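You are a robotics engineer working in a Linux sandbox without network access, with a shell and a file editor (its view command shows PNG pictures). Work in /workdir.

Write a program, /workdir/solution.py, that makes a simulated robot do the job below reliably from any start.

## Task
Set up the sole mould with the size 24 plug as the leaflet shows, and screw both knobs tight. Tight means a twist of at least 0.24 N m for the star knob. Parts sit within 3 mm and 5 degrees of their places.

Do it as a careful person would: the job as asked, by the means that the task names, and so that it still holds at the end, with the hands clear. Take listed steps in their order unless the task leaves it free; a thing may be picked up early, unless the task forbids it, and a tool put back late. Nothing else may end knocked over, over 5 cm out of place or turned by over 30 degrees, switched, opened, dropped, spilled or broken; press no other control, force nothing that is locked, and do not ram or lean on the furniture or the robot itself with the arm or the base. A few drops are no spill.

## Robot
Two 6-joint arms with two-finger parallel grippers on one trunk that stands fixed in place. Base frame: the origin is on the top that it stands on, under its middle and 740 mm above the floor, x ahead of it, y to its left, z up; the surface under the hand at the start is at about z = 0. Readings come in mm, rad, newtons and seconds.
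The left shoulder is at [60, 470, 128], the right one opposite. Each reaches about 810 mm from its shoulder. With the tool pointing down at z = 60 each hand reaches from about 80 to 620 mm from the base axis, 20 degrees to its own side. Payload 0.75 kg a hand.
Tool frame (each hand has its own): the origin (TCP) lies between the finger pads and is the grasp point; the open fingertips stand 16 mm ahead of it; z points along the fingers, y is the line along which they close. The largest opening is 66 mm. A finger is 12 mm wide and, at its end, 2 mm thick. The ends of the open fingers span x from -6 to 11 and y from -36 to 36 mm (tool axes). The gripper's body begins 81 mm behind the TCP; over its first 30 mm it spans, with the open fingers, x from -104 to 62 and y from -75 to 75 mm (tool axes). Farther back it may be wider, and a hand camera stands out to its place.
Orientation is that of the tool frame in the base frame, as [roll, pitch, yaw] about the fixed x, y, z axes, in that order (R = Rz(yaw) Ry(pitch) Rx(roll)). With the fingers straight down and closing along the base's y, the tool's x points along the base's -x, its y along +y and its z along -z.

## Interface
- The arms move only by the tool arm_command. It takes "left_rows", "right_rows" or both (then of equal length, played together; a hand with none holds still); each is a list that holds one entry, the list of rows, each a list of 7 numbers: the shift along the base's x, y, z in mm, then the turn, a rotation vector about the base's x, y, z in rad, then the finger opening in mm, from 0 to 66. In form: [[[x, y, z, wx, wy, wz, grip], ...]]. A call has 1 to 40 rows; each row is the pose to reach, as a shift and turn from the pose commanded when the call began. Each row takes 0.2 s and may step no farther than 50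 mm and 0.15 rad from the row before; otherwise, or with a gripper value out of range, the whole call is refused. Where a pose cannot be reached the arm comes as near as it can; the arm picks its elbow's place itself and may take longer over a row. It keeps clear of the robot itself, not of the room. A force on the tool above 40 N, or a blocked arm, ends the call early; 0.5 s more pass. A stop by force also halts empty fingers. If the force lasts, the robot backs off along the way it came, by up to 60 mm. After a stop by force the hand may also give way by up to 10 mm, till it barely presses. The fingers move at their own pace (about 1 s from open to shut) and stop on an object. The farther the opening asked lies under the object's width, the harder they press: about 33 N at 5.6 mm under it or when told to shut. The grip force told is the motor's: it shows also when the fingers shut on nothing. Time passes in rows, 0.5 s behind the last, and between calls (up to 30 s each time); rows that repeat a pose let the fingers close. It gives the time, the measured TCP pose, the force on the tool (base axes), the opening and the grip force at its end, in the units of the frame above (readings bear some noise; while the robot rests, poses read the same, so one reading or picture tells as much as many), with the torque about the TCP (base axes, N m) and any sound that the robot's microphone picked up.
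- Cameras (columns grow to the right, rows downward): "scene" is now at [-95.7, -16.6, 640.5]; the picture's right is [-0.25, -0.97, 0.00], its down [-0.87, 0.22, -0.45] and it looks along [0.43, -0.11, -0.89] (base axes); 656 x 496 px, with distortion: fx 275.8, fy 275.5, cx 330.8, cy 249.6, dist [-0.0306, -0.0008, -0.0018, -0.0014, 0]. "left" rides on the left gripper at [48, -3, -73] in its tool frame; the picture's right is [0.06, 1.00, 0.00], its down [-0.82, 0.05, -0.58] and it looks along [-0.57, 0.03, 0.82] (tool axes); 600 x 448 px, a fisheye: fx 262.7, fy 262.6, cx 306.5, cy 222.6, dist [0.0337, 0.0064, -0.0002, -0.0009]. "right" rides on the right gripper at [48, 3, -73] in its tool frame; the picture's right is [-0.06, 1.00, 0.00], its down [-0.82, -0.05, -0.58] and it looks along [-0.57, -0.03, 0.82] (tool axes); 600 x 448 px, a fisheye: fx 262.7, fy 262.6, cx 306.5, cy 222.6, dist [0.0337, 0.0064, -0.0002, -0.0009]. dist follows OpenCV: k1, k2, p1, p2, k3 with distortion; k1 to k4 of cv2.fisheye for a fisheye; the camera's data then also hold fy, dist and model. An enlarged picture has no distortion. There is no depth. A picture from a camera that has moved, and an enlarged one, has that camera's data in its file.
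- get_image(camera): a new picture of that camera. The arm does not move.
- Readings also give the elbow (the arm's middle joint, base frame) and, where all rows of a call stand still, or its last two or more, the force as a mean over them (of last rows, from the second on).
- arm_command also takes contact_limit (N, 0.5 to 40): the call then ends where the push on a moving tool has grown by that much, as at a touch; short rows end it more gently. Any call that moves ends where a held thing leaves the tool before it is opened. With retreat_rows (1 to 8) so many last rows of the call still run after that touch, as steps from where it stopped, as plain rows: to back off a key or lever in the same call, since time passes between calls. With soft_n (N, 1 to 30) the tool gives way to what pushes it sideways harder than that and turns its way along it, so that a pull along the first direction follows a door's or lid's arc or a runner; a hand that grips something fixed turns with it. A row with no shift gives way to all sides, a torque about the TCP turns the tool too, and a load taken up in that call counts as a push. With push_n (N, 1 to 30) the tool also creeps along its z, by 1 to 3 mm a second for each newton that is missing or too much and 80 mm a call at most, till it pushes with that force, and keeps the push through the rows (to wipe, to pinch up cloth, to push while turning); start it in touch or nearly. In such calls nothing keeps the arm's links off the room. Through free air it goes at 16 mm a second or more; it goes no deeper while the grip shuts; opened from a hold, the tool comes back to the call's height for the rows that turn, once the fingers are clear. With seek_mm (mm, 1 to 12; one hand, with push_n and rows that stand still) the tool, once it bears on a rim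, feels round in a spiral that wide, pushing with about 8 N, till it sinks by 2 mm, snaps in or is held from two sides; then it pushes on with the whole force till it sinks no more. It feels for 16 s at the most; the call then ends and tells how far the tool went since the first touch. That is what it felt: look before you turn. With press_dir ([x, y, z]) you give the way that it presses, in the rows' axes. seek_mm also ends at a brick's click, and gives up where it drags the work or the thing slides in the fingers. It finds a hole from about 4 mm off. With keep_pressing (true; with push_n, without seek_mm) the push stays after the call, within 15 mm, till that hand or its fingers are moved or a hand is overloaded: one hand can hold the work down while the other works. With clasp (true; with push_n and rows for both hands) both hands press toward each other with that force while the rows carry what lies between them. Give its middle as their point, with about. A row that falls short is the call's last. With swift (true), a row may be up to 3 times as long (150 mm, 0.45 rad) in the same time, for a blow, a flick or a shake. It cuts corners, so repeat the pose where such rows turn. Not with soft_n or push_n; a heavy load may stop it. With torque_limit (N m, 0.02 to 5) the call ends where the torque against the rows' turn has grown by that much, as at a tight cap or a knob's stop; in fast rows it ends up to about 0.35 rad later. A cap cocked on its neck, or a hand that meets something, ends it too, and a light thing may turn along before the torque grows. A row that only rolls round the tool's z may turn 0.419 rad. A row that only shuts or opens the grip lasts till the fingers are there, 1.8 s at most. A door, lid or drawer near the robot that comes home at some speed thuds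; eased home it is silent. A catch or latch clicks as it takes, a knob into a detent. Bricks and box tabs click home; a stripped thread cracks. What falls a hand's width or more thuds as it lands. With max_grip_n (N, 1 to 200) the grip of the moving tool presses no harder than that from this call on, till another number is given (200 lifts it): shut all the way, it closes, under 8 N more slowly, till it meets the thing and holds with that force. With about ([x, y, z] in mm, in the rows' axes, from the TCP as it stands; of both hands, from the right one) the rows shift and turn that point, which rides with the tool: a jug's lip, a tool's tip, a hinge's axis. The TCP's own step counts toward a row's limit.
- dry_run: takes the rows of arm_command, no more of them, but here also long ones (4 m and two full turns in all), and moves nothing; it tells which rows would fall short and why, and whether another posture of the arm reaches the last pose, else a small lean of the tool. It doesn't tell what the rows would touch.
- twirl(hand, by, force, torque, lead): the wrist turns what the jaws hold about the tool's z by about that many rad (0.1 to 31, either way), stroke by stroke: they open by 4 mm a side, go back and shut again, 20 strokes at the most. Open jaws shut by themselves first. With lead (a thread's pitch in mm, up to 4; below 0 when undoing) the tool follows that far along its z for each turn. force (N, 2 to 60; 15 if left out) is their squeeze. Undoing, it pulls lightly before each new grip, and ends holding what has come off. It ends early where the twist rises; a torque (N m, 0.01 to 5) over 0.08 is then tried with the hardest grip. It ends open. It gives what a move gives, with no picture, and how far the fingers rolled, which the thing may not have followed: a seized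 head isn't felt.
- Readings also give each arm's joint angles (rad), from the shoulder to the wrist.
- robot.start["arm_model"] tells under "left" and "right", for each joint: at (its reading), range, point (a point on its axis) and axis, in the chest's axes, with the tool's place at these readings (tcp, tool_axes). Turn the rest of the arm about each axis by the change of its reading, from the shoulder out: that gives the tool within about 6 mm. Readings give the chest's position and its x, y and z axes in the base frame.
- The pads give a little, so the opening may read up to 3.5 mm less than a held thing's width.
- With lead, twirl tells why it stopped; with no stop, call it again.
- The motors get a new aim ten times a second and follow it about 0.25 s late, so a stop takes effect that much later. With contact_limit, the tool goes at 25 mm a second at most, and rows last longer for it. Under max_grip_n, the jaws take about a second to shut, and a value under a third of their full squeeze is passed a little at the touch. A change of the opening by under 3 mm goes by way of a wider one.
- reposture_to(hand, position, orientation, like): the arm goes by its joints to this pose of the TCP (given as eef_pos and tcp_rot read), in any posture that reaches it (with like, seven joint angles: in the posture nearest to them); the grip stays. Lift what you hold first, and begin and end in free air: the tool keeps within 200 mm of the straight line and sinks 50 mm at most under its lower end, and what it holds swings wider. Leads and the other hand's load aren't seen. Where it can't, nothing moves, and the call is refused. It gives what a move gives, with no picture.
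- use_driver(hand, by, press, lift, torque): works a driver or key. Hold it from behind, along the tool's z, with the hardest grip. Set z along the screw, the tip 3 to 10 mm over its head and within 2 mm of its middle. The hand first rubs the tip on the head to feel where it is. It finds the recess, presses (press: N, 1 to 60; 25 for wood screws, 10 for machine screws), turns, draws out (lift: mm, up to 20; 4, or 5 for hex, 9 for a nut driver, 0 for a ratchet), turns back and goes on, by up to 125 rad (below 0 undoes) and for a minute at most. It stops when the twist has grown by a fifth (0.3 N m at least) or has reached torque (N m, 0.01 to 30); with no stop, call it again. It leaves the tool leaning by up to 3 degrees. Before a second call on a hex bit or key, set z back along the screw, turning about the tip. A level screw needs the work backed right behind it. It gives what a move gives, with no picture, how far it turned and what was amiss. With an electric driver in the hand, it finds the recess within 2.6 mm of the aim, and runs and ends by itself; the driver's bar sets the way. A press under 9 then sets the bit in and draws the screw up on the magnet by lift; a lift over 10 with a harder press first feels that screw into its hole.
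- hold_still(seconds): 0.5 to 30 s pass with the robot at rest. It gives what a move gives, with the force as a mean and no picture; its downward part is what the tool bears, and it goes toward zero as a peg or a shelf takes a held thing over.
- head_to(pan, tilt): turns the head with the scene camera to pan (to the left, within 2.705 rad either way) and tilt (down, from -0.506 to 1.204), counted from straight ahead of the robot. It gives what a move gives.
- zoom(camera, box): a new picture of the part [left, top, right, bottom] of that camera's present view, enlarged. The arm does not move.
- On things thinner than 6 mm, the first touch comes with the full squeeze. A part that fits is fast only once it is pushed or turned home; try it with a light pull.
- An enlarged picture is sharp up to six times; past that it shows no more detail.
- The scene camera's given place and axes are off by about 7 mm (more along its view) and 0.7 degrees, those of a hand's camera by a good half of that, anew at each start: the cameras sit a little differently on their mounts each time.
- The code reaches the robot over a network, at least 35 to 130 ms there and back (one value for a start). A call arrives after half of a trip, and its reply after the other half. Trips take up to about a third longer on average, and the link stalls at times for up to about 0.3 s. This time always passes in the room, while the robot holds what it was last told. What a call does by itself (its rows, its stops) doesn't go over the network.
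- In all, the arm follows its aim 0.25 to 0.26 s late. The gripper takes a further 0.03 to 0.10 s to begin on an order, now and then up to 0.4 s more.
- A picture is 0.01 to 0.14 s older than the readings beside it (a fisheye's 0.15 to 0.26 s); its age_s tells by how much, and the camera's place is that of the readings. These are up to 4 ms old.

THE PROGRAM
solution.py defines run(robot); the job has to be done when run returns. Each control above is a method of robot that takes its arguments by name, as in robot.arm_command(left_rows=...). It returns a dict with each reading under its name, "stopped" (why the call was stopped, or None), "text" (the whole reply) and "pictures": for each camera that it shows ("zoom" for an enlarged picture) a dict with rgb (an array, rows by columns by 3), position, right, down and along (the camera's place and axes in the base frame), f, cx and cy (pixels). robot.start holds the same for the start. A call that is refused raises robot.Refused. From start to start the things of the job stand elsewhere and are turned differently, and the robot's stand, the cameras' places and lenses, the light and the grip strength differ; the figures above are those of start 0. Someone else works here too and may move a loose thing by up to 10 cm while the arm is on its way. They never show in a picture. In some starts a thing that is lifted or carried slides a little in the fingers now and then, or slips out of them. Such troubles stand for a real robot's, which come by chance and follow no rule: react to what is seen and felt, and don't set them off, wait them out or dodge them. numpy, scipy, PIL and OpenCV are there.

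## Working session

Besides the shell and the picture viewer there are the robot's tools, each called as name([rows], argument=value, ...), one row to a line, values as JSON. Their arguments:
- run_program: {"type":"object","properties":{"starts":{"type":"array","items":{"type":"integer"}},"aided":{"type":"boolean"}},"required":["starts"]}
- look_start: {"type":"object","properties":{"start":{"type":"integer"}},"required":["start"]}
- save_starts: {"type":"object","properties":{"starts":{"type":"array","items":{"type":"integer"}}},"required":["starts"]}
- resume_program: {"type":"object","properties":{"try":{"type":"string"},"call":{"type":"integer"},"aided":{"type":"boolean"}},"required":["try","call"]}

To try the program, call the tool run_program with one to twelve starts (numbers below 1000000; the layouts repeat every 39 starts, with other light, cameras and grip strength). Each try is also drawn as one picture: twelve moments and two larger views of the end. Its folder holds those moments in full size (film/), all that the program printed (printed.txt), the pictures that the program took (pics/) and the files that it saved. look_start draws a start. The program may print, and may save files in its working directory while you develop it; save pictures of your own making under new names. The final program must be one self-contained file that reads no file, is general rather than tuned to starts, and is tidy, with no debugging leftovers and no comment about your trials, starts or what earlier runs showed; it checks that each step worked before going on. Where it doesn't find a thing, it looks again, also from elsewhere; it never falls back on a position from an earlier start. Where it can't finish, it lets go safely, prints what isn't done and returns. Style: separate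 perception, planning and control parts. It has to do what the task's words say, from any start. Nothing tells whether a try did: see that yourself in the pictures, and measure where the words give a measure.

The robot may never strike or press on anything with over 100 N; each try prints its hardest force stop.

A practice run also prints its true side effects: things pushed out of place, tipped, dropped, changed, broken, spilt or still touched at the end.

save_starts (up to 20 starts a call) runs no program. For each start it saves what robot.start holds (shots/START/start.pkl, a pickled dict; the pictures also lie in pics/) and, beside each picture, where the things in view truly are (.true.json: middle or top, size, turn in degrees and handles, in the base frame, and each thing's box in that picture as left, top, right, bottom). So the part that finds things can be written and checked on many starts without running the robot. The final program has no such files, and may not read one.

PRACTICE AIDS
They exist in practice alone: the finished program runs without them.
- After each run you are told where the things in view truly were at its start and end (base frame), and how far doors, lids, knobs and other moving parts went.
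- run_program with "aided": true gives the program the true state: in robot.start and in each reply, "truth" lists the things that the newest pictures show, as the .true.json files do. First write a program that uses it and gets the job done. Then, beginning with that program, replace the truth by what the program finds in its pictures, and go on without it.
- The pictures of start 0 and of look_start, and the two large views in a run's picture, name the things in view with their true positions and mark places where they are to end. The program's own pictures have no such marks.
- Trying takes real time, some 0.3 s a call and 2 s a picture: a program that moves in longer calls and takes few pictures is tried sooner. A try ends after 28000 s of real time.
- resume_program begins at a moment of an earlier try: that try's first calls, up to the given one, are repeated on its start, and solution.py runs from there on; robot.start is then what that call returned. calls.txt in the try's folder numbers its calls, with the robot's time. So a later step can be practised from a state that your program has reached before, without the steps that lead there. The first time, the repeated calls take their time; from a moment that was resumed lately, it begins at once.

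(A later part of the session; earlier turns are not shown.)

```bash
cd /workdir; cat src/50_plan.py src/45_eye.py
```

```text
# ======================================================================================================
# Planning
# ======================================================================================================

OPEN = 66.0
WALL_Y = -570.0
FINGERTIP = np.array([2.5, 0.0, 16.0])
TILTS = (0, 0.15, -0.15, 0.3, -0.3, 0.45, -0.45, 0.65, -0.65, 0.85, -0.85)

# Where a part may be gripped: middle, heading of the closing line, width, height of the fingertips, cost.
GRIPS = {
    "heel": [((6, 0), np.pi / 2, 48.8, 8.5, 0.0), ((0, 0), 0, 46.6, 8.5, 0.6)],
    "toe": [((-14, 0), np.pi / 2, 61.5, 8.5, 0.0)],
    "waist": [((-3, 0), np.pi / 2, 52.0, 8.5, 0.0), ((0, 0), 0, 41.1, 8.5, 0.0)],
    "plug": [((0, 0), k * np.pi / 9, 17.8, 6.0, 0.0) for k in range(9)],
    "ring": [((-4, 40.4), np.pi / 2, 29.0, 5.0, 0.0), ((-4, -42.2), np.pi / 2, 25.5, 5.0, 0.0)],
    "top": [((0, 0), np.pi / 2, 21.0, 24.0, 0.0)],
    "knob": [((0, 0), (k + 0.5) * np.pi / 3, 32.5, 12.0, 0.0) for k in range(3)],
}
# Heights above a part's seat: where it meets what guides it, where it is let go, and where it is well clear.
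RIM = {"heel": MOULD_TOP - CAVITY_FLOOR, "toe": MOULD_TOP - CAVITY_FLOOR, "waist": INSERT_HEIGHT, "plug": INSERT_HEIGHT,
       "ring": STUD_TOP - MOULD_TOP, "top": STUD_TOP - MOULD_TOP - RING_THICKNESS, "knob": STUD_TOP - PLATES_TOP}
DROP = {"heel": 1.0, "toe": 1.0, "waist": 1.0, "plug": 10.5, "ring": 3.5, "top": 0.0, "knob": 0.0}
RISE = {"ring": 42.0, "top": 30.0}


class Grasp:
    """The tool's pose in a part's frame. The toe is nearly as wide as the jaws, so they slide on from its tip."""

    def __init__(self, kind, middle, heading, width, height, cost, tilt):
        axes = fingers_down(heading + np.pi / 2) @ about_y(tilt)
        tip = np.array([*middle, (height if abs(tilt) < 0.5 or height > 10 else 4) + 4.8 * abs(np.sin(tilt))])
        self.tool = frame(axes, tip - axes @ (FINGERTIP * (0 if kind == "knob" else 1, 1, 1)))
        self.width, self.tilt, self.cost = width, tilt, cost + 1.5 * abs(tilt)
        self.opening = min(OPEN, width + 16)
        self.entry = shifted(self.tool, (22.0 if kind == "toe" else 0, 0, 0))


GRASPS = {kind: [Grasp(kind, middle, heading + flip, width, height, cost, tilt)
                 for middle, heading, width, height, cost in grips for flip in (0, np.pi) for tilt in TILTS]
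          for kind, grips in GRIPS.items()}


def hand_points(opening):
    """Points on the fingers and on the gripper's body, in the tool's frame."""
    z = np.r_[16, 12, 8, 4, 0, -6, -12, -20, -28, -36, -48, -60, -72]
    at, points = [-72, -36, -12, 16], []
    for level, low, high, outer in zip(z, *(np.interp(z, at, values) for values in (
            [-28, -21, -12.4, -2.3], [26, 17, 13.1, 7.4], [43, 43, 14, 2]))):
        points.append(grid(np.linspace(low, high, 4), np.linspace(0, outer, 2 + int(outer / 9)), [level]))
    fingers = [finger_points(np.concatenate(points), opening, side) for side in (-1, 1)]
    body = grid(np.linspace(-104, 62, 12), np.linspace(-75, 75, 11), [-81, -111, -150])
    return np.concatenate(fingers + [body, grid([48, 70], [-18, 18], [-60, -75])])


def part_points(kind):
    """Points all over a part's outside."""
    loop = SHAPES[kind][0].loops[0][0][::12]
    return np.concatenate([np.c_[loop * share, np.full(len(loop), height)]
                           for share in (1, 0.85, 0.7, 0.5, 0.25) for height in (0, SHAPES[kind][0].top)])


def clearance(points, things):
    """The least distance of the points from the things, up to 12 mm."""
    least, low, high = 12.0, points.min(0), points.max(0)
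    for thing in things:
        if norm(np.clip(thing.place, low, high)[:2] - thing.place[:2]) < RADIUS[thing.kind] + 12:
            local = carry(inverse(thing.pose), points)
            for prism in thing.shape:
                near = local[(local[:, 2] < prism.top + 12) & (local[:, 2] > prism.bottom - 12)]
                if len(near):
                    gaps = np.maximum(-prism.depth_at(near), np.maximum(near[:, 2] - prism.top, prism.bottom - near[:, 2]))
                    least = min(least, gaps.min())
    return least


def elbow_room(arm, joints):
    """How far the leaning upper arm keeps from the wall, which may stand right beside the robot."""
    return arm.shoulder[1] + UPPER_ARM[2] * np.sin(joints[1]) * np.sin(arm.sense * joints[0]) - WALL_Y - 30


def approach(tool, rise=22.0):
    """The two poses that lead to a place of work: just above it, and farther back along the fingers."""
    near = shifted(tool, rise * UP)
    return near, shifted(near, -35 * tool[:3, 2])


class Move:
    """One hand carries a thing to a goal, which is its seat or a place on the table on the way there."""

    def __init__(self, cost, thing, hand, grasp, goal, final):
        self.cost, self.thing, self.hand, self.grasp, self.goal, self.final = cost, thing, hand, grasp, goal, final


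class Planner:
    RELAY_COST = 1.6

    def __init__(self, scene, hands):
        self.scene, self.hands = scene, hands

    @staticmethod
    def strain(hand, tool):
        """How awkward a pose is for the arm; infinite where it is out of reach."""
        joints = hand.calibration.rough_joints(tool)
        room = np.minimum(joints - hand.arm.limits[:, 0], hand.arm.limits[:, 1] - joints)
        if joints[2] < 0.48 or room.min() < 0.1 or joints[4] < 0.2 or elbow_room(hand.arm, joints) < 0:
            return np.inf
        return 5 * max(0, 1.0 - joints[2]) ** 2 + 2 * max(0, 0.5 - room[5]) + max(0, 0.7 - joints[4])

    def station(self, hand, grasp, thing, pose, seat=False):
        """The cost of having the hand at a thing that lies at pose."""
        tool = shifted(pose, seat * DROP[thing.kind] * UP) @ grasp.tool
        stages = [tool, *approach(tool if seat else pose @ grasp.entry, RISE.get(thing.kind, 22.0) if seat else 22.0)]
        cost = max(self.strain(hand, stage) for stage in stages)
        if cost == np.inf or (seat and abs(grasp.tilt) > (0 if thing.kind == "knob" else 0.5)):
            return np.inf
        points, others = hand_points(grasp.opening), self.scene.besides(thing) + self.scene.body
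        if seat:
            points = points[points[:, 2] < 10]
        placed = [carry(stage, points) for stage in stages + [pose @ grasp.entry] * (not seat)]
        gap = min(clearance(where, others) for where in placed)
        lowest = placed[0][points[:, 2] < -20, 2].min()
        return cost + grasp.cost / 2 + 0.12 * (12 - min(gap, lowest)) * (not seat or gap < 2.5) if min(
            gap, lowest - 8) > 0.5 else np.inf

    def allowed(self, hand, grasp, pose):
        """Asks the robot whether the arm keeps clear of its own body there, with a little to spare."""
        tool = pose @ grasp.tool
        body = min(self.scene.body, key=lambda part: norm((part.place - tool[:3, 3])[:2]))
        away = (tool[:3, 3] - body.place) * (1, 1, 0)
        if norm(away) > 220:
            return True
        return hand.can_reach([shifted(tool, 100 * (unit(away) + UP)), approach(tool)[1], shifted(tool, -3 * unit(away))])

    def transfer(self, thing, seats, avoid=()):
        """The best next move that brings a thing toward one of some poses in its seat, or None."""
        picks, places = {}, {}
        for hand in self.hands:
            for grasp in GRASPS[thing.kind]:
                picks[hand, grasp] = self.station(hand, grasp, thing, thing.pose) + avoid.count((hand, grasp))
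                places[hand, grasp] = min((self.station(hand, grasp, thing, seat, True), k) for k, seat in enumerate(seats))
        last = min(places, key=places.get)
        options = [(picks[key] + places[key][0], key, seats[places[key][1]]) for key in picks]
        options += [(picks[key] + places[last][0] + self.RELAY_COST, key, None) for key in picks]
        for cost, (hand, grasp), seat in sorted(options, key=lambda option: option[0]):
            if cost < np.inf and self.allowed(hand, grasp, thing.pose):
                goal = self.relay_spot(thing, (hand, grasp), last) if seat is None else seat
                if goal is not None:
                    return Move(cost, thing, hand, grasp, goal, seat is not None)
        return None

    def relay_spot(self, thing, giver, taker):
        """A free place on the table where one grasp can leave the thing and another can take it up."""
        others = self.scene.besides(thing) + self.scene.body
        outline = part_points(thing.kind)
        outline[:, :2] += 14 * unit(outline[:, :2])
        spots = grid(np.arange(130, 480, 25.0), np.arange(-350, 351, 25.0))
        order = sum(np.maximum(0, abs(norm(spots - hand.arm.shoulder[:2]) - 400) - 90) ** 2 for hand, _ in (giver, taker))
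        order = order / 20 + norm(spots - thing.place[:2]) + norm(spots - self.scene.mould.place[:2]) / 2
        order += 3 * np.maximum(0, 190 - norm(spots))
        found = []
        for spot in spots[np.argsort(order)]:
            for change in np.arange(-4, 4) * np.pi / 4:
                pose = flat(*spot, yaw_of(thing.pose) + change)
                points = carry(pose, outline)
                if clearance(points, others) < 11:
                    continue
                cost = sum(self.station(hand, grasp, thing, pose) for hand, grasp in (giver, taker))
                if cost < np.inf:
                    found.append((cost + 0.05 * abs(change) + 0.004 * len(found) + 1 - self.scene.bare(points), pose))
            if len(found) > 120:
                break
        for _, pose in sorted(found, key=lambda option: option[0])[:20]:
            if self.allowed(*giver, pose) and self.allowed(*taker, pose):
                return pose
        return None

    def route(self, hand, goal):
        """Joint angles that lead the hand, with what it holds, clear of all things to a pose."""
        points = hand_points(max(hand.opening, hand.grip))
        if hand.held:
            points = np.r_[points, carry(hand.held.pose, part_points(hand.held.kind))]
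        others = self.scene.things + self.scene.body
        ends = [hand.joints, hand.joints_for(goal)]

        def detour(joints, lift, draw):
            """The posture that is higher and nearer to the middle of the arm's range."""
            pose = hand.arm.pose(joints)
            out = (pose[:3, 3] - hand.arm.shoulder) * (1, 1, 0)
            pose = shifted(pose, lift * UP + np.clip(330 - norm(out), -draw, draw) * unit(out))
            while hand.arm.joints(pose)[2] < 0.45:
                pose = shifted(pose, -5 * unit(out))
            result = hand.arm.joints(pose)
            result[3::2] = np.clip(joints[3::2] + wrapped(result[3::2] - joints[3::2]), -3, 3)
            return result

        best = (-np.inf, None)
        for lift, draw in ((0, 0), (25, 0), (50, 0), (25, 70), (50, 70), (90, 40), (50, 160), (100, 160), (170, 250)):
            path = [ends[0], *(detour(end, lift, draw) for end in ends if lift), ends[1]]
            gaps = []
            for before, after in zip(path, path[1:]):
                for share in np.linspace(0, 1, 2 + int(abs(after - before) @ (30, 25, 15, 8, 8, 5))):
                    joints = before + share * (after - before)
                    where = carry(hand.calibration.pose(joints), points)
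                    gaps.append(min(clearance(where, others), where[:, 2].min() - 10, where[:, 1].min() - WALL_Y,
                                    elbow_room(hand.arm, joints) + 12))
            gap = min(gaps) - min(gaps[0], gaps[-1], 11)
            if not hand.can_follow(path[1:]):
                gap -= 30
            if gap > best[0]:
                best = (gap, path[1:])
            if gap > -0.5:
                break
        DEBUG and best[0] < -0.5 and print("  ROUTE tight", best[0])
        return best[1]


# ---- The hands' cameras ----

def tool_reading(reply, side):
    return frame(Rotation.from_euler("xyz", reply[side + "_tcp_rot"]).as_matrix(), reply[side + "_eef_pos"])


def mask_held(picture, mount, held):
    cover = np.zeros_like(picture.usable)
    for prism in held.shape:
        for height in np.linspace(prism.bottom, prism.top, 8):
            loops = [picture.pixels(carry(inverse(mount) @ held.pose, np.c_[loop[::2], np.full(len(loop[::2]), height)]))
                     for loop, _, _ in prism.loops]
            cv2.fillPoly(cover, [np.rint(np.clip(loop, -9000, 9000)).astype(np.int32) for loop in loops], 1)
    picture.usable[cv2.dilate(cover, np.ones((7, 7), np.uint8)) > 0] = 0


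class Eye:
    """A hand's camera: tells where the hand, what it holds and the things around it truly are."""

    def __init__(self, robot, side, calibration):
        self.robot, self.side, self.calibration = robot, side, calibration
        self.nominal = inverse(tool_reading(robot.start, side)) @ Picture(robot.start["pictures"][side]).reported
        self.mount = None

    def find_mount(self, opening):
        """Measures the camera's place against the open fingers; tells whether their edges were clear."""
        sight = Sight(self.robot, self.side)
        sight.pose = self.nominal
        picture = sight.enlarge(np.array([2.5, 0, 8]), 50)
        mount, share = find_mount([picture], self.nominal, opening)
        DEBUG and print("mount", self.side, round(share, 2), difference(mount, self.nominal)[:3].round(1))
        if share > 0.6:
            self.mount = mount
        return share > 0.6

    def take(self, joints, opening, focus=None):
        """Pictures from where the calibration puts the camera; focus is a ball to enlarge."""
        sight = Sight(self.robot, self.side)
        sight.joints = joints
        sight.pose = self.calibration.pose(joints) @ self.mount
        sight.pictures += [picture for picture in [focus and sight.enlarge(*focus)] if picture]
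        for picture in sight.pictures:
            mask_fingers(picture, self.mount, opening)
        return sight

    def measure_held(self, sight, held):
        """Refines the pose of a held thing in the tool's frame; returns the share of its edges that were met."""
        view = View(sight.pictures, self.mount)
        before, cov = held.pose, held.cov
        for widen in (1, 3):
            held.pose, held.cov = before, cov * widen ** 2
            align(held, view, [held])
            fit([view], [held], reaches=(3, 2, 2, 1.5, 1.5))
            share = support([view], [held])[0]
            if share > 0.6:
                break
        if share < 0.45:
            held.pose, held.cov = before, cov
        for picture in sight.pictures:
            mask_held(picture, self.mount, held)
        return share

    def settle(self, sight, things):
        """Finds the camera's true pose from the things in view, and moves those a little that may have shifted.

        Returns for each thing the share of its edges that were met, or None if the view made no sense.
        """
        poses, covs, known = [thing.pose for thing in things], [thing.cov for thing in things], self.calibration.cov
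        for widen in (1, 1, 3, 8):
            self.calibration.cov = known if widen == 1 else known + np.diag((0.03 * widen * Calibration.SPREAD) ** 2)
            prior = moved_by(self.calibration.believe(sight.joints), self.mount)
            sight.pose, sight.cov = prior.pose, prior.cov
            align(sight, sight, things, widen=1.3)
            fit([sight], things, reaches=(4, 3, 2, 2, 1.5, 1.5))
            shares = {thing: support([sight], [thing], things) for thing in things}
            met = sum(count for share, count in shares.values() if share > 0.55)
            DEBUG and print("  settle", widen, (difference(sight.pose, prior.pose) * [1, 1, 1, 57, 57, 57]).round(1),
                            " ".join("%s %.2f/%d" % (t.kind, s, c) for t, (s, c) in shares.items() if c > 15))
            sound = met >= max(30, 0.4 * sum(count for _, count in shares.values()))
            for thing, pose, cov in zip(things, poses, covs):
                if not sound or shares[thing][0] < 0.55:
                    thing.pose, thing.cov = pose, cov
            if sound:
                self.calibration.learn(sight.joints, moved_by(sight, inverse(self.mount)))
                return {thing: share if count >= 12 else 0.0 for thing, (share, count) in shares.items()}
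        self.calibration.cov = known
        return None
```

```bash
cd /workdir; cat src/30_camera.py src/33_search.py
```

```text
# ======================================================================================================
# Perception
# ======================================================================================================

class Picture:
    """One picture with its lens. Points are given in the camera's frame."""

    def __init__(self, data):
        self.rgb = np.ascontiguousarray(data["rgb"][..., :3])
        self.size = np.array(self.rgb.shape[1::-1])
        self.focal = np.array([data["f"], data.get("fy", data["f"])], float)
        self.centre = np.array([data["cx"], data["cy"]], float)
        self.model, self.dist = data.get("model"), data.get("dist")
        axes = Rotation.from_matrix(np.array([data["right"], data["down"], data["along"]], float).T)
        self.reported = frame(axes.as_matrix(), data["position"])
        self.smooth = cv2.GaussianBlur(self.rgb.astype(np.float32), (0, 0), 0.7)
        self.usable = np.zeros(self.rgb.shape[:2], np.uint8)
        self.usable[3:-3, 3:-3] = 1

    def pixels(self, points):
        x, y, z = np.moveaxis(np.asarray(points, float), -1, 0)
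        k = self.dist
        if self.model == "fisheye":
            radius = np.hypot(x, y) + 1e-9
            angle = np.arctan2(radius, z)
            scale = angle * np.polyval([k[3], k[2], k[1], k[0], 1], angle ** 2) / radius
            u, v = x * scale, y * scale
        else:
            u, v = x / np.maximum(z, 1e-3), y / np.maximum(z, 1e-3)
            if k is not None:
                r2 = np.minimum(u * u + v * v, 4.0)
                scale = np.polyval([k[4], k[1], k[0], 1], r2)
                u, v = (u * scale + 2 * k[2] * u * v + k[3] * (r2 + 2 * u * u),
                        v * scale + 2 * k[3] * u * v + k[2] * (r2 + 2 * v * v))
        return np.stack([u, v], -1) * self.focal + self.centre

    def gradient(self, points):
        """The pixels' derivative by the points, n x 2 x 3."""
        here = self.pixels(points)
        return np.stack([(self.pixels(points + step) - here) * 100 for step in np.eye(3) / 100], -1)

    def shows(self, pixels):
        cell = np.clip(np.rint(pixels), 0, self.size - 1).astype(int)
        return self.usable[cell[..., 1], cell[..., 0]] > 0

    def colours(self, pixels):
        pixels = np.asarray(pixels, np.float32)
        return cv2.remap(self.smooth, pixels[..., 0], pixels[..., 1], cv2.INTER_LINEAR,
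                         borderMode=cv2.BORDER_REPLICATE)

    def contrast(self, pixels, normals, offsets):
        """The strength of an edge at each offset along each normal, against the brightness there."""
        line = pixels[:, None] + normals[:, None] * offsets[None, :, None]
        across, along = normals[:, None] * 0.7, np.c_[-normals[:, 1], normals[:, 0]][:, None]
        ahead = sum(self.colours(line + across + k * along) for k in (-1, 0, 1)) / 3
        behind = sum(self.colours(line - across + k * along) for k in (-1, 0, 1)) / 3
        step = norm(ahead - behind)
        return step, step / (40 + (ahead + behind).mean(-1) / 2)


class Belief:
    """A pose and its covariance, in the terms of nudged(). A search leaves the former pose in expected."""

    def __init__(self, pose, spread):
        self.pose = pose
        self.cov = np.diag(np.square(spread)) if np.ndim(spread) == 1 else spread
        self.expected = None

    @property
    def place(self):
        return self.pose[:3, 3]


class Thing(Belief):
    def __init__(self, kind, pose, spread=np.zeros(6)):
        super().__init__(pose, spread)
        self.kind, self.shape = kind, SHAPES[kind]
        self.seated = False
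        self.size = None


class View(Belief):
    """The pictures that one camera took from one pose."""

    def __init__(self, pictures, pose, spread=np.zeros(6)):
        super().__init__(pose, spread)
        self.pictures = pictures


class Trace:
    """The edge points of one thing that one picture should show."""

    def __init__(self, view, picture, thing, others):
        self.view, self.picture, self.thing = view, picture, thing
        eye = carry(inverse(thing.pose), view.place)
        spacing = max(4 * norm(eye) / picture.focal[0], 3.0 if thing.kind in LARGE else 1.2)
        rows = np.concatenate([prism.edge_points(eye, spacing) for prism in thing.shape])
        rows = rows[picture.shows(picture.pixels(carry(inverse(view.pose) @ thing.pose, rows[:, :3])))]
        for prism in thing.shape:
            own = abs(prism.depth_at(rows[:, :3])) < 0.5
            rows = rows[~np.where(own, prism.hides(rows[:, :3], eye, -0.6), prism.hides(rows[:, :3], eye, 0.7))]
        for other in others:
            if other is not thing and len(rows) and may_cover(other, thing, view.place):
                back = inverse(other.pose)
                for prism in other.shape:
                    rows = rows[~prism.hides(carry(back @ thing.pose, rows[:, :3]), carry(back, view.place), 0.7)]
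        self.points, self.directions, self.weights = rows[:, :3], rows[:, 3:6], rows[:, 6]

    def project(self):
        """Sets the points' pixels, their edges' normals and the pixels' derivatives by the two poses."""
        world = carry(self.thing.pose, self.points)
        axes = self.view.pose[:3, :3]
        local = (world - self.view.place) @ axes
        self.pixels = self.picture.pixels(local)
        slope = self.picture.gradient(local) @ axes.T
        along = unit(np.einsum("nij,nj->ni", slope, self.directions @ self.thing.pose[:3, :3].T))
        self.normals = np.c_[along[:, 1], -along[:, 0]]
        self.by_thing = np.concatenate([slope, np.cross((world - self.thing.place)[:, None], slope)], -1)
        self.by_view = -np.concatenate([slope, np.cross((world - self.view.place)[:, None], slope)], -1)

    def match(self, reach):
        """Finds for each point the most likely edge within reach pixels; returns its offset and weight."""
        offsets = np.arange(-np.ceil(reach) - 1, np.ceil(reach) + 1.1, 0.5)
        step, strength = self.picture.contrast(self.pixels, self.normals, offsets)
        peak = np.zeros(step.shape, bool)
        peak[:, 1:-1] = (step[:, 1:-1] >= step[:, :-2]) & (step[:, 1:-1] > step[:, 2:])
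        merit = peak * np.sqrt(np.minimum(strength, 0.5)) * np.exp(-0.7 * (offsets / reach) ** 2)
        rows, best = np.arange(len(step)), np.clip(merit.argmax(1), 1, len(offsets) - 2)
        before, at, after = step[rows, best - 1], step[rows, best], step[rows, best + 1]
        offset = offsets[best] + np.clip(0.25 * (before - after) / np.minimum(before - 2 * at + after, -1e-6), -1, 1)
        return offset, peak[rows, best] * np.clip((strength[rows, best] - 0.03) / 0.1, 0, 1)


LARGE = ("mould", "ring", "top")
RADIUS = {kind: max(norm(prism.loops[0][0]).max() for prism in shape) for kind, shape in SHAPES.items()}


def may_cover(other, thing, eye):
    sight = unit(thing.place - eye)
    return norm(np.cross(other.place - eye, sight)) < RADIUS[other.kind] + RADIUS[thing.kind] + 40


def may_show(view, picture, thing):
    middle = carry(inverse(view.pose), thing.place)
    radius = RADIUS[thing.kind] + 20
    if thing.kind == "leaflet" or middle[2] < -radius or (picture.model == "fisheye" and norm(middle) > 420 + radius):
        return False
    pixel = picture.pixels(middle)
    return middle[2] < 2 * radius or np.all(
        abs(pixel - picture.size / 2) < picture.size / 2 + 2 * radius * picture.focal / middle[2])


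def traces_of(views, things, others):
    traces = [Trace(view, picture, thing, others) for view in views for picture in view.pictures
              for thing in things if may_show(view, picture, thing)]
    traces = [trace for trace in traces if len(trace.points) >= 6]
    for trace in traces:
        trace.project()
    return traces


def fit(views, things, others=(), reaches=(6, 4, 3, 2, 1.5, 1.5)):
    """Moves the views and things, as far as their covariances allow, till the edges meet the pictures."""
    free = [item for item in list(views) + list(things) if item.cov.any()]
    slot = {id(item): slice(6 * k, 6 * k + 6) for k, item in enumerate(free)}
    priors = [(item.pose if item.expected is None else item.expected,
               np.linalg.inv(item.cov + np.diag([1e-6] * 3 + [1e-10] * 3))) for item in free]
    for round_, reach in enumerate(reaches):
        if round_ % 3 == 0:
            traces = traces_of(views, things, list(things) + list(others))
        matrix, vector = np.zeros((6 * len(free),) * 2), np.zeros(6 * len(free))
        for item, (pose, information) in zip(free, priors):
            at = slot[id(item)]
            matrix[at, at] = information
            vector[at] = information @ difference(pose, item.pose)
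        for trace in traces:
            trace.project()
            offset, weight = trace.match(reach)
            # Neighbouring points share their errors, so a long trace counts for less per point.
            weight = weight * trace.weights / (1 + (offset / (0.4 * reach)) ** 2) / (0.3 + len(offset) / 200)
            parts = [(slot[id(item)], np.einsum("ni,nij->nj", trace.normals, slope))
                     for item, slope in ((trace.view, trace.by_view), (trace.thing, trace.by_thing))
                     if id(item) in slot]
            for at, rows in parts:
                vector[at] += rows.T @ (weight * offset)
                for other, columns in parts:
                    matrix[at, other] += rows.T @ (weight[:, None] * columns)
        cov = np.linalg.inv(matrix)
        for item in free:
            item.pose = nudged(item.pose, (cov @ vector)[slot[id(item)]])
    for item in free:
        item.cov, item.expected = cov[slot[id(item)], slot[id(item)]], None


def support(views, things, others=()):
    """The share of the things' visible edge points that lie on an edge, and how many are visible."""
    hits = total = count = 0
    for trace in traces_of(views, things, list(things) + list(others)):
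        offset, weight = trace.match(2.0)
        hits += np.sum(trace.weights * weight * np.exp(-(offset / 1.5) ** 2))
        total += trace.weights.sum()
        count += len(offset)
    return hits / max(total, 1), count


def sweep(traces, slopes, steps, reach=60):
    """Scores each row of steps by how well the traces meet edges when moved along their slopes."""
    offsets = np.arange(-reach, reach + 1.0)
    score = np.zeros(len(steps))
    total = 0
    for trace, slope in zip(traces, slopes):
        stride = max(1, len(trace.points) // 150)
        pixels, normals, weights = trace.pixels[::stride], trace.normals[::stride], trace.weights[::stride]
        strength = np.clip((trace.picture.contrast(pixels, normals, offsets)[1] - 0.03) / 0.15, 0, 1)
        strength = cv2.GaussianBlur(strength, (5, 1), 1.0)
        across = np.einsum("ni,nij->nj", normals, slope[::stride]) @ steps.T
        cell = np.clip(np.rint(across).astype(int) + reach, 0, 2 * reach)
        score += weights @ np.take_along_axis(strength, cell, 1)
        total += weights.sum()
    return score / max(total, 1)


def grid(*axes):
    return np.stack(np.meshgrid(*axes, indexing="ij"), -1).reshape(-1, len(axes))


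# ---- Searching ----

RANDOM = np.random.default_rng(0)


def edge_field(colours):
    """Each pixel's edge as a vector at twice the angle of its normal, of length one where the edge is clear."""
    dx, dy = cv2.Sobel(colours, cv2.CV_32F, 1, 0) / 8, cv2.Sobel(colours, cv2.CV_32F, 0, 1) / 8
    field = np.dstack([(dx * dx - dy * dy).sum(-1), 2 * (dx * dy).sum(-1)])
    size = norm(field)
    strength = np.clip((np.sqrt(size) / (40 + colours.mean(-1)) - 0.015) / 0.07, 0, 1)
    return field * (strength / (size + 1e-6))[..., None]


def doubled(normals):
    x, y = np.moveaxis(normals, -1, 0)
    return np.stack([x * x - y * y, 2 * x * y], -1)


def align(item, view, things, others=(), widen=1.0):
    """Tries many poses of the view or of one thing, spread by its covariance, and moves it to the best."""
    picture = view.pictures[0]
    field = edge_field(picture.smooth) * picture.usable[..., None]
    item.expected = item.pose
    for cov in (item.cov * widen ** 2, item.cov * widen ** 2 / 16):
        traces = traces_of([View([picture], view.pose)], things, list(things) + list(others))
        if not traces:
            return
        pixels, normals, weights, slopes = (
            np.concatenate([getattr(trace, name) for trace in traces])
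            for name in ("pixels", "normals", "weights", "by_view" if item is view else "by_thing"))
        chosen = RANDOM.choice(len(pixels), min(len(pixels), 200), replace=False)
        pixels, slopes = pixels[chosen], slopes[chosen].reshape(-1, 6)
        wanted = doubled(normals[chosen]) * weights[chosen, None] / weights[chosen].sum()
        information = np.linalg.inv(cov + np.diag([1e-4] * 3 + [1e-8] * 3))
        leverage = slopes.T @ slopes / len(chosen)
        stray = np.sqrt(np.trace(leverage @ cov))
        steps = RANDOM.multivariate_normal(np.zeros(6), cov * 1.3, int(np.clip(20 * stray ** 2, 500, 20000)))
        for blur in np.geomspace(np.clip(stray / 8, 1, 5), 0.8, 4):
            blurred = cv2.GaussianBlur(field, (0, 0), blur)
            at = (pixels + (steps @ slopes.T).reshape(len(steps), -1, 2)).astype(np.float32)
            score = cv2.remap(blurred, at, None, cv2.INTER_LINEAR).reshape(len(steps), -1) @ wanted.ravel()
            score -= 0.003 * np.sum(steps @ information * steps, 1)
            best = steps[np.argsort(-score)[:len(steps) // 40]]
            scatter = np.linalg.inv(4 * information + 4 * leverage / blur ** 2)
            steps = np.r_[best, np.repeat(best, 19, 0)
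                          + RANDOM.multivariate_normal(np.zeros(6), scatter, 19 * len(best))]
        item.pose = nudged(item.pose, best[0])


HUES = {"heel": (27, 14), "toe": (212, 20), "plug": (47, 14), "knob": (0, 14)}
TABLE_TINT = np.array([0.78, 1.0, 0.92])


def likeness(colours, kind, table):
    """How well the colours suit a kind of thing, from 0 to 1, in the light that gives the table its colour."""
    colours = (colours * TABLE_TINT / table).astype(np.float32)
    hue, saturation, value = np.moveaxis(cv2.cvtColor(colours, cv2.COLOR_RGB2HSV), -1, 0)
    if kind in HUES:
        middle, width = HUES[kind]
        return np.clip(2.5 - 2 * abs(wrapped(hue - middle, 360)) / width, 0, 1) * np.clip(saturation / 0.1 - 1.5, 0, 1)
    green = (colours[..., 1] - (colours[..., 0] + colours[..., 2]) / 2) / (value + 0.02)
    if kind == "table":
        return np.clip(green / 0.04 - 1, 0, 1) * np.clip(value / 0.1 - 3, 0, 1) * (abs(hue - 155) < 50)
    darkest = {"leaflet": 1.25, "waist": 0.8}.get(kind, 0.3)
    return np.clip(2.4 - green / 0.05, 0, 1) * np.clip(4 - saturation / 0.1, 0, 1) * np.clip((value - darkest) / 0.2, 0, 1)


def template(prism, yaw, cell, half):
    """The outline's edges and, as a third layer, its inside against the ground around it."""
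    steps = cell * np.arange(-half, half + 1)
    depth = prism.depth_at(np.dstack(np.meshgrid(steps, steps)) @ about_z(yaw)[:2, :2])
    band = np.exp(-0.5 * (depth / (0.7 * cell)) ** 2)
    edges = doubled(unit(np.dstack(np.gradient(depth)[::-1]))) * band[..., None] / band.sum()
    inside, around = depth > 1, (depth < -2) & (depth > -9)
    return np.dstack([edges, 0.6 * (inside / inside.sum() - around / around.sum())]).astype(np.float32)


def plane_pixels(view, picture, xs, ys, height):
    points = np.dstack([*np.meshgrid(xs, ys), np.full((len(ys), len(xs)), height)])
    return picture.pixels(carry(inverse(view.pose), points))


def locate(view, picture, kind, middle, reach, cell, table=None, level=0.0, turns=(0, np.pi), apart=25.0):
    """Yields poses of an upright thing within reach of middle and within a range of turns, the best first."""
    prism = SHAPES[kind][0]
    radius = norm(prism.loops[0][0]).max()
    half = int((radius + 9) / cell)
    xs, ys = (centre + cell * np.arange(-count - half, count + half + 1)
              for centre, count in zip(middle, (np.broadcast_to(reach, 2) / cell).astype(int)))
    pixels = plane_pixels(view, picture, xs, ys, level + prism.top)
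    colours = picture.colours(pixels)
    layers = np.dstack([edge_field(colours), 0 * colours[..., 0] if table is None else likeness(colours, kind, table)])
    layers = (layers * picture.shows(pixels)[..., None]).astype(np.float32)
    span = min(turns[1], PERIOD.get(kind, 2 * np.pi) / 2)
    yaws = turns[0] + np.linspace(-span, span, int(np.ceil(span * radius / cell)) + 1)
    best, which = np.full((len(ys) - 2 * half, len(xs) - 2 * half), -1, np.float32), 0
    for k, yaw in enumerate(yaws):
        score = cv2.matchTemplate(layers, template(prism, yaw, cell, half), cv2.TM_CCORR)
        best, which = np.maximum(best, score), np.where(score > best, k, which)
    while best.max() > 0.15:
        row, column = np.unravel_index(best.argmax(), best.shape)
        yield flat(xs[column + half], ys[row + half], yaws[which[row, column]], level), float(best.max())
        cv2.circle(best, (int(column), int(row)), int(apart / cell), 0, -1)


def read_plug(view, picture, plug):
    """How well the plug's top matches each size's digits, and the yaw at which they stand upright."""
    steps = np.arange(-8, 8.01, 0.2)
    face = np.dstack([*np.meshgrid(steps, steps), np.full((len(steps),) * 2, plug.shape[0].top)])
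    light = np.log(10 + picture.colours(picture.pixels(carry(inverse(view.pose) @ plug.pose, face)))[..., :2].mean(-1))
    ink = cv2.morphologyEx(light, cv2.MORPH_BLACKHAT, cv2.getStructuringElement(cv2.MORPH_ELLIPSE, (13, 13)))
    ink = np.minimum(ink, np.percentile(ink, 95)) * (norm(face[..., :2]) < 7.2)
    results = {}
    for size in PLUG_SIZES:
        tries = []
        for angle in np.radians(np.arange(0, 360, 3)):
            stamp = np.zeros((71, 71), np.uint8)
            strokes = [np.rint((np.array(DIGITS[digit]) @ about_z(angle)[:2, :2].T * 5 + 35) * 16).astype(np.int32)
                       for digit in divmod(size, 10)]
            cv2.polylines(stamp, strokes, False, 255, 3, cv2.LINE_AA, 4)
            stamp = cv2.GaussianBlur(stamp.astype(np.float32), (0, 0), 1.3)
            tries.append((cv2.matchTemplate(ink, stamp, cv2.TM_CCOEFF_NORMED).max(), yaw_of(plug.pose) + angle))
        results[size] = max(tries)
    return results
```

```bash
cd /workdir; cat src/35_fingers.py src/38_calibration.py src/40_scene.py
```

```text
# ---- The fingers as the hand's camera sees them, in the tool's frame; y counts outward from the pad. ----

FINGER_EDGES = [((7.35, -0.05, 16.0), (-2.3, -0.1, 16.0)),
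                ((-2.3, -0.1, 16.0), (-20.65, 5.0, -35.0)),
                ((7.35, 2.0, 16.0), (13.1, 13.9, -12.0))]
FINGER_HULLS = [[(7.4, 0, 16), (-2.3, 0, 16), (7.4, 2, 16), (15, 18, -21), (-28, 7, -56), (-28, 10, -81),
                 (12, 30, -40), (5, 12, -81)],
                [(13, 18, -19), (17, 20, -36), (17, 43, -36), (24, 45, -50), (26, 43, -70), (-20, 45, -81),
                 (0, 45, -30), (-22, 14, -81), (25, 25, -70)]]


def finger_points(points, opening, side):
    points = np.array(points, float)
    points[..., 1] = side * (points[..., 1] + opening / 2)
    return points


class FingerOutline:
    """Stands in for a prism: the straight edges that outline both fingertips."""

    def __init__(self, opening):
        rows = []
        for side in (-1, 1):
            for start, end in finger_points(FINGER_EDGES, opening, side):
                share = np.linspace(0.12, 0.9, 24)[:, None]
                rows.append(np.c_[start + share * (end - start), np.tile([*unit(end - start), 1.0], (24, 1))])
        self.rows = np.concatenate(rows)

    def edge_points(self, eye, spacing):
        return self.rows

    def depth_at(self, points):
        return np.zeros(len(points))

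    def hides(self, points, eye, margin):
        return np.zeros(len(points), bool)


def mask_rim(picture):
    """Leaves out the dark corners of a fisheye picture."""
    if picture.model == "fisheye":
        columns, rows = np.meshgrid(np.arange(picture.size[0]), np.arange(picture.size[1]))
        picture.usable[np.hypot(columns - picture.centre[0], rows - picture.centre[1]) > 1.1 * picture.focal[0]] = 0


def mask_fingers(picture, mount, opening):
    cover = np.zeros_like(picture.usable)
    for side in (-1, 1):
        for hull in FINGER_HULLS:
            corners = carry(inverse(mount), finger_points(hull, opening, side))
            corners = corners[:, None, None] + np.linspace(0, 1, 7)[:, None] * (corners - corners[:, None])[:, :, None]
            corners = corners.reshape(-1, 3)
            pixels = picture.pixels(corners[corners[:, 2] > (-99 if picture.model == "fisheye" else 8)])
            cv2.fillConvexPoly(cover, cv2.convexHull(np.rint(pixels).astype(np.int32)), 1)
    picture.usable[cv2.dilate(cover, np.ones((7, 7), np.uint8)) > 0] = 0


def find_mount(pictures, nominal, opening):
    """Where the camera truly sits in the tool's frame, from the fingertips in its pictures."""
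    fingers = Thing("plug", frame())
    fingers.shape = [FingerOutline(opening)]
    axes = nominal[:3, :3]
    spread = np.zeros((6, 6))
    spread[:3, :3] = axes @ np.diag([4.0, 4.0, 8.0]) ** 2 @ axes.T
    spread[3:, 3:] = np.eye(3) * 0.005 ** 2
    view = View(pictures, nominal, spread)
    for size in (1.0, 0.3):
        traces = traces_of([view], [fingers], ())
        steps = size * grid(np.arange(-9, 9.1, 0.6), np.arange(-9, 9.1, 0.6), np.arange(-15, 15.1, 1.0)) @ axes.T
        score = sweep(traces, [trace.by_view[..., :3] for trace in traces], steps, reach=90)
        view.pose = shifted(view.pose, steps[score.argmax()])
    fit([view], [fingers])
    return view.pose, support([view], [fingers])[0]


# ---- Where the hands truly are ----

class Calibration:
    """Learns from the hand camera's sightings how the true tool pose differs from the one that is read.

    The unknowns: an offset for each joint, the sag of shoulder, elbow and wrist, the place and turn of
    the arm's foot, the lengths of the links, and a small shift and turn of the tool.
    """

    SPREAD = np.array([0.02, 0.015, 0.02, 0.06, 0.06, 0.05] + [0.015, 0.015, 0.01] + [10, 10, 1.5, 0.003, 0.003, 0.015]
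                      + [1.5, 1.5, 1.5, 1.5] + [0.7, 0.3, 0.7, 0.005, 0.005, 0.005])
    PLAY = np.array([0.0015, 0.001, 0.0015, 0.003, 0.003, 0.004])

    def __init__(self, arm):
        self.arm = arm
        self.values = np.zeros(len(self.SPREAD))
        self.cov = np.diag(self.SPREAD ** 2)
        self.seen_at, self.remainder = np.zeros(6), np.zeros(6)

    def model(self, joints):
        """The true tool pose, its derivative by the unknowns and that by the joints."""
        pose, points, axes = self.arm.chain(joints)
        masses = ((points[1] + points[2]) / 2, (points[2] + points[3]) / 2, points[3] + 100 * pose[:3, 2])
        loads = [sum(axes[k] @ np.cross(mass - points[k], -UP) for mass in masses[first:]) / scale
                 for k, first, scale in ((1, 0, 1000), (2, 1, 450), (4, 2, 100))]
        sag = np.eye(6)[:, [1, 2, 4]] * loads
        pose, points, axes = self.arm.chain(joints + self.values[:6] + sag @ self.values[6:9])
        by_joints = np.r_[np.cross(axes, pose[:3, 3] - points).T, axes.T]
        foot = np.eye(6)
        foot[:3, 3:] = np.cross(np.eye(3), pose[:3, 3] - self.arm.shoulder).T
        links = np.zeros((6, 4))
        links[:3] = np.array([unit(points[2] - points[1]), axes[3], axes[1], pose[:3, 2]]).T
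        rigid = np.c_[foot, links, np.kron(np.eye(2), pose[:3, :3])]
        return nudged(pose, rigid @ self.values[9:]), np.c_[by_joints, by_joints @ sag, rigid], by_joints

    def pose(self, joints):
        """The true tool pose; near the last sighting it holds what the model could not explain there."""
        return nudged(self.model(joints)[0], np.exp(-np.sum((joints - self.seen_at) ** 2) / 0.2) * self.remainder)

    def rough_joints(self, pose):
        return self.arm.joints(shifted(pose, -self.values[9:12])) - self.values[:6]

    def believe(self, joints):
        pose, slope, by_joints = self.model(joints)
        return Belief(pose, slope @ self.cov @ slope.T + (by_joints * self.PLAY ** 2) @ by_joints.T)

    def learn(self, joints, seen):
        """Takes in what a picture made of believe(joints)."""
        before = self.believe(joints)
        gain = self.cov @ self.model(joints)[1].T @ np.linalg.inv(before.cov)
        self.values = self.values + gain @ difference(seen.pose, before.pose)
        self.cov = self.cov - gain @ (before.cov - seen.cov) @ gain.T + np.diag((0.015 * self.SPREAD) ** 2)
        self.seen_at, self.remainder = joints, difference(seen.pose, self.model(joints)[0])


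def moved_by(belief, offset):
    """The belief about a frame that rides on the given one."""
    pose = belief.pose @ offset
    lever = np.eye(6)
    lever[:3, 3:] = np.cross(np.eye(3), pose[:3, 3] - belief.place).T
    return Belief(pose, lever @ belief.cov @ lever.T)


# ---- The things on the table ----

SEARCH_CELLS = {"ring": 4, "top": 4, "mould": 4, "leaflet": 5, "heel": 3, "toe": 3, "waist": 2.5, "knob": 2.5,
                "plug": 2, "tin": 3}
COUNTS = {"knob": 2, "plug": 3}
TABLE_MIDDLE, TABLE_REACH = (320, 0), (420, 700)
CAMERA_SPREAD = (7, 7, 10, 0.012, 0.012, 0.012)


def lying(kind, shift, yaw):
    """The covariance of a thing that lies flat."""
    return np.diag(np.array([shift, shift, 0, 0, 0, yaw if PERIOD.get(kind, 1) else 0], float) ** 2)


def overlaps(thing, other):
    """Whether the middle of one lies in the other, seen from above."""
    return any(prism.depth_at(carry(inverse(b.pose), a.place)) > 0 or norm((a.place - b.place)[:2]) < 14
               for a, b in ((thing, other), (other, thing)) for prism in b.shape[:2])


class Sight(View):
    """What one camera sees from where it is now."""

    def __init__(self, robot, camera):
        self.robot, self.camera = robot, camera
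        picture = Picture(robot.get_image(camera=camera)["pictures"][camera])
        mask_rim(picture)
        super().__init__([picture], picture.reported)

    def enlarge(self, place, radius):
        """An enlarged picture of a ball, or None if that is out of view."""
        wide, middle = self.pictures[0], carry(inverse(self.pose), place)
        pixel = wide.pixels(middle)
        if not wide.shows(pixel):
            return None
        half = np.array([wide.size[0] / wide.size[1] if self.camera == "scene" else 1, 1])
        half = half * max(wide.size[1] / 12, radius * wide.focal[0] / (middle[2] if self.camera == "scene" else norm(middle)))
        half = np.minimum(half, wide.size / 2 - 1)
        pixel = np.clip(pixel, half, wide.size - half)
        box = [int(round(value)) for value in (*(pixel - half), *(pixel + half))]
        return Picture(self.robot.zoom(camera=self.camera, box=box)["pictures"]["zoom"])

    def table_colour(self):
        pixels = plane_pixels(self, self.pictures[0], np.arange(60, 520, 10), np.arange(-450, 450, 10), 0)
        colours = self.pictures[0].colours(pixels)[self.pictures[0].shows(pixels)]
        return np.median(colours[colours[:, 1] > 1.05 * colours[:, 0]], 0)


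class Scene:
    """Where the things are."""

    def __init__(self, robot):
        self.robot = robot
        self.things = []
        self.body = [Thing("pole", frame())] + [
            Thing("foot", flat(*Kinematics(robot.start, side).shoulder[:2])) for side in SIDES]
        self.mount = self.sight = self.table = None

    def all(self, kind):
        return [thing for thing in self.things if thing.kind == kind]

    def besides(self, *things):
        return [thing for thing in self.things if thing not in things]

    @property
    def mould(self):
        return self.all("mould")[0]

    def overlook(self, pan=0.0, tilt=1.0):
        """Turns the head and takes the scene camera's view."""
        self.robot.head_to(pan=pan, tilt=tilt)
        self.robot.hold_still(seconds=0.5)
        sight = Sight(self.robot, "scene")
        if self.mount is None:
            sight.cov = np.diag(np.square(CAMERA_SPREAD))
        else:
            sight.pose = sight.pose @ self.mount
        return sight

    def survey(self, sight):
        """Finds all things that are not in their seats yet; forgets those that are not where they were."""
        table, pictures = sight.table_colour(), []
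        self.things = [thing for thing in self.things if thing.seated or thing.kind == "mould"]
        for kind, cell in SEARCH_CELLS.items():
            turns = (0, 0.8) if kind == "leaflet" else (0, np.pi)
            found = locate(sight, sight.pictures[0], kind, TABLE_MIDDLE, TABLE_REACH, cell, table, turns=turns)
            if kind == "leaflet":
                self.things += self.leaflet_among(sight, found, table)
            for _ in range(12):
                pose, score = next(found, (None, 0)) if len(self.all(kind)) < COUNTS.get(kind, 1) else (None, 0)
                if score < 0.7:
                    break
                rough = Thing(kind, pose)
                if any(overlaps(rough, other) for other in self.things + self.body):
                    continue
                picture = sight.enlarge(rough.place + 10 * UP, 1.05 * RADIUS[kind] + 15)
                thing = picture and self.examine(sight, picture, rough, table)
                if thing:
                    self.things.append(thing)
                    pictures.append(picture)
        if self.mount is None and self.all("mould"):
            self.level(sight, pictures)
        self.sight, self.table = sight, table

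    def bare(self, points):
        """The share of points on the table where the last survey saw nothing but the table."""
        picture = self.sight.pictures[0]
        pixels = picture.pixels(carry(inverse(self.sight.pose), points))[None]
        return np.mean(likeness(picture.colours(pixels), "table", self.table) > 0.3)

    def leaflet_among(self, sight, found, table):
        """Of the strips that may be its foot, takes the one with paper above it and the table before it."""
        picture, across = sight.pictures[0], np.linspace(-200, 200, 30)
        paper = np.stack([np.c_[np.full(30, 0.57 * z - 12), across, np.full(30, z)] for z in range(10, 260, 10)])
        ground = np.stack([np.c_[np.full(30, x), across, np.zeros(30)] for x in range(-60, -20, 10)])

        def share(pose, points, kind):
            pixels = picture.pixels(carry(inverse(sight.pose) @ pose, points))
            return np.mean(likeness(picture.colours(pixels), kind, table) * picture.shows(pixels))

        def merit(candidate):
            return candidate[1] + share(candidate[0], paper, "leaflet") + share(candidate[0], ground, "table")

        candidates = [candidate for _, candidate in zip(range(8), found)]
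        return [Thing("leaflet", pose) for pose, _ in sorted(candidates, key=merit)[-1:]]

    def examine(self, sight, picture, rough, table):
        """Looks closely at a find; returns the thing if it is what it seemed."""
        kind, results = rough.kind, []
        cell = max(0.6, RADIUS[kind] / 60)
        pose, score = next(locate(sight, picture, kind, rough.place, 10, cell, table), (None, 0))
        if score < 0.6:
            return None
        for flip in (0, np.pi) if kind in LARGE else (0,):
            view = View([picture], sight.pose, sight.cov)
            thing = Thing(kind, pose @ flat(0, 0, flip), lying(kind, 10, 0.1))
            fit([view], [thing], self.things, reaches=(8, 6, 4, 3, 2, 1.5) if kind in LARGE else (3, 2, 1.5))
            results.append((support([view], [thing], self.things)[0], view, thing))
        share, view, thing = max(results, key=lambda result: result[0])
        DEBUG and print(kind, round(score, 2), np.round([r[0] for r in results], 2))
        if share < 0.5:
            return None
        if kind in LARGE:
            sight.pose, sight.cov = view.pose, view.cov
        if kind == "plug":
            self.read_size(view, picture, thing)
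        return thing

    @staticmethod
    def read_size(view, picture, plug):
        """Notes by how much the wanted size fits the plug's digits better than any other, and their yaw."""
        matches = read_plug(view, picture, plug)
        DEBUG and print({k: (round(float(a), 2), round(np.degrees(wrapped(b)))) for k, (a, b) in matches.items()})
        match, yaw = matches.pop(WANTED_SIZE)
        plug.size = match - max(matches.values())[0]
        plug.pose = flat(*plug.place[:2], yaw, plug.place[2])

    def level(self, sight, pictures):
        """Fits the scene camera and all things together, which makes the table level."""
        view = View(pictures, sight.pose, CAMERA_SPREAD)
        view.expected = sight.pictures[0].reported
        for thing in self.things:
            thing.cov = lying(thing.kind, 20, 0.1)
        fit([view], self.besides(*self.all("leaflet")), self.all("leaflet"), reaches=(6, 4, 3, 2, 1.5, 1.5))
        sight.pose, sight.cov = view.pose, np.zeros((6, 6))
        self.mount = inverse(sight.pictures[0].reported) @ view.pose
```

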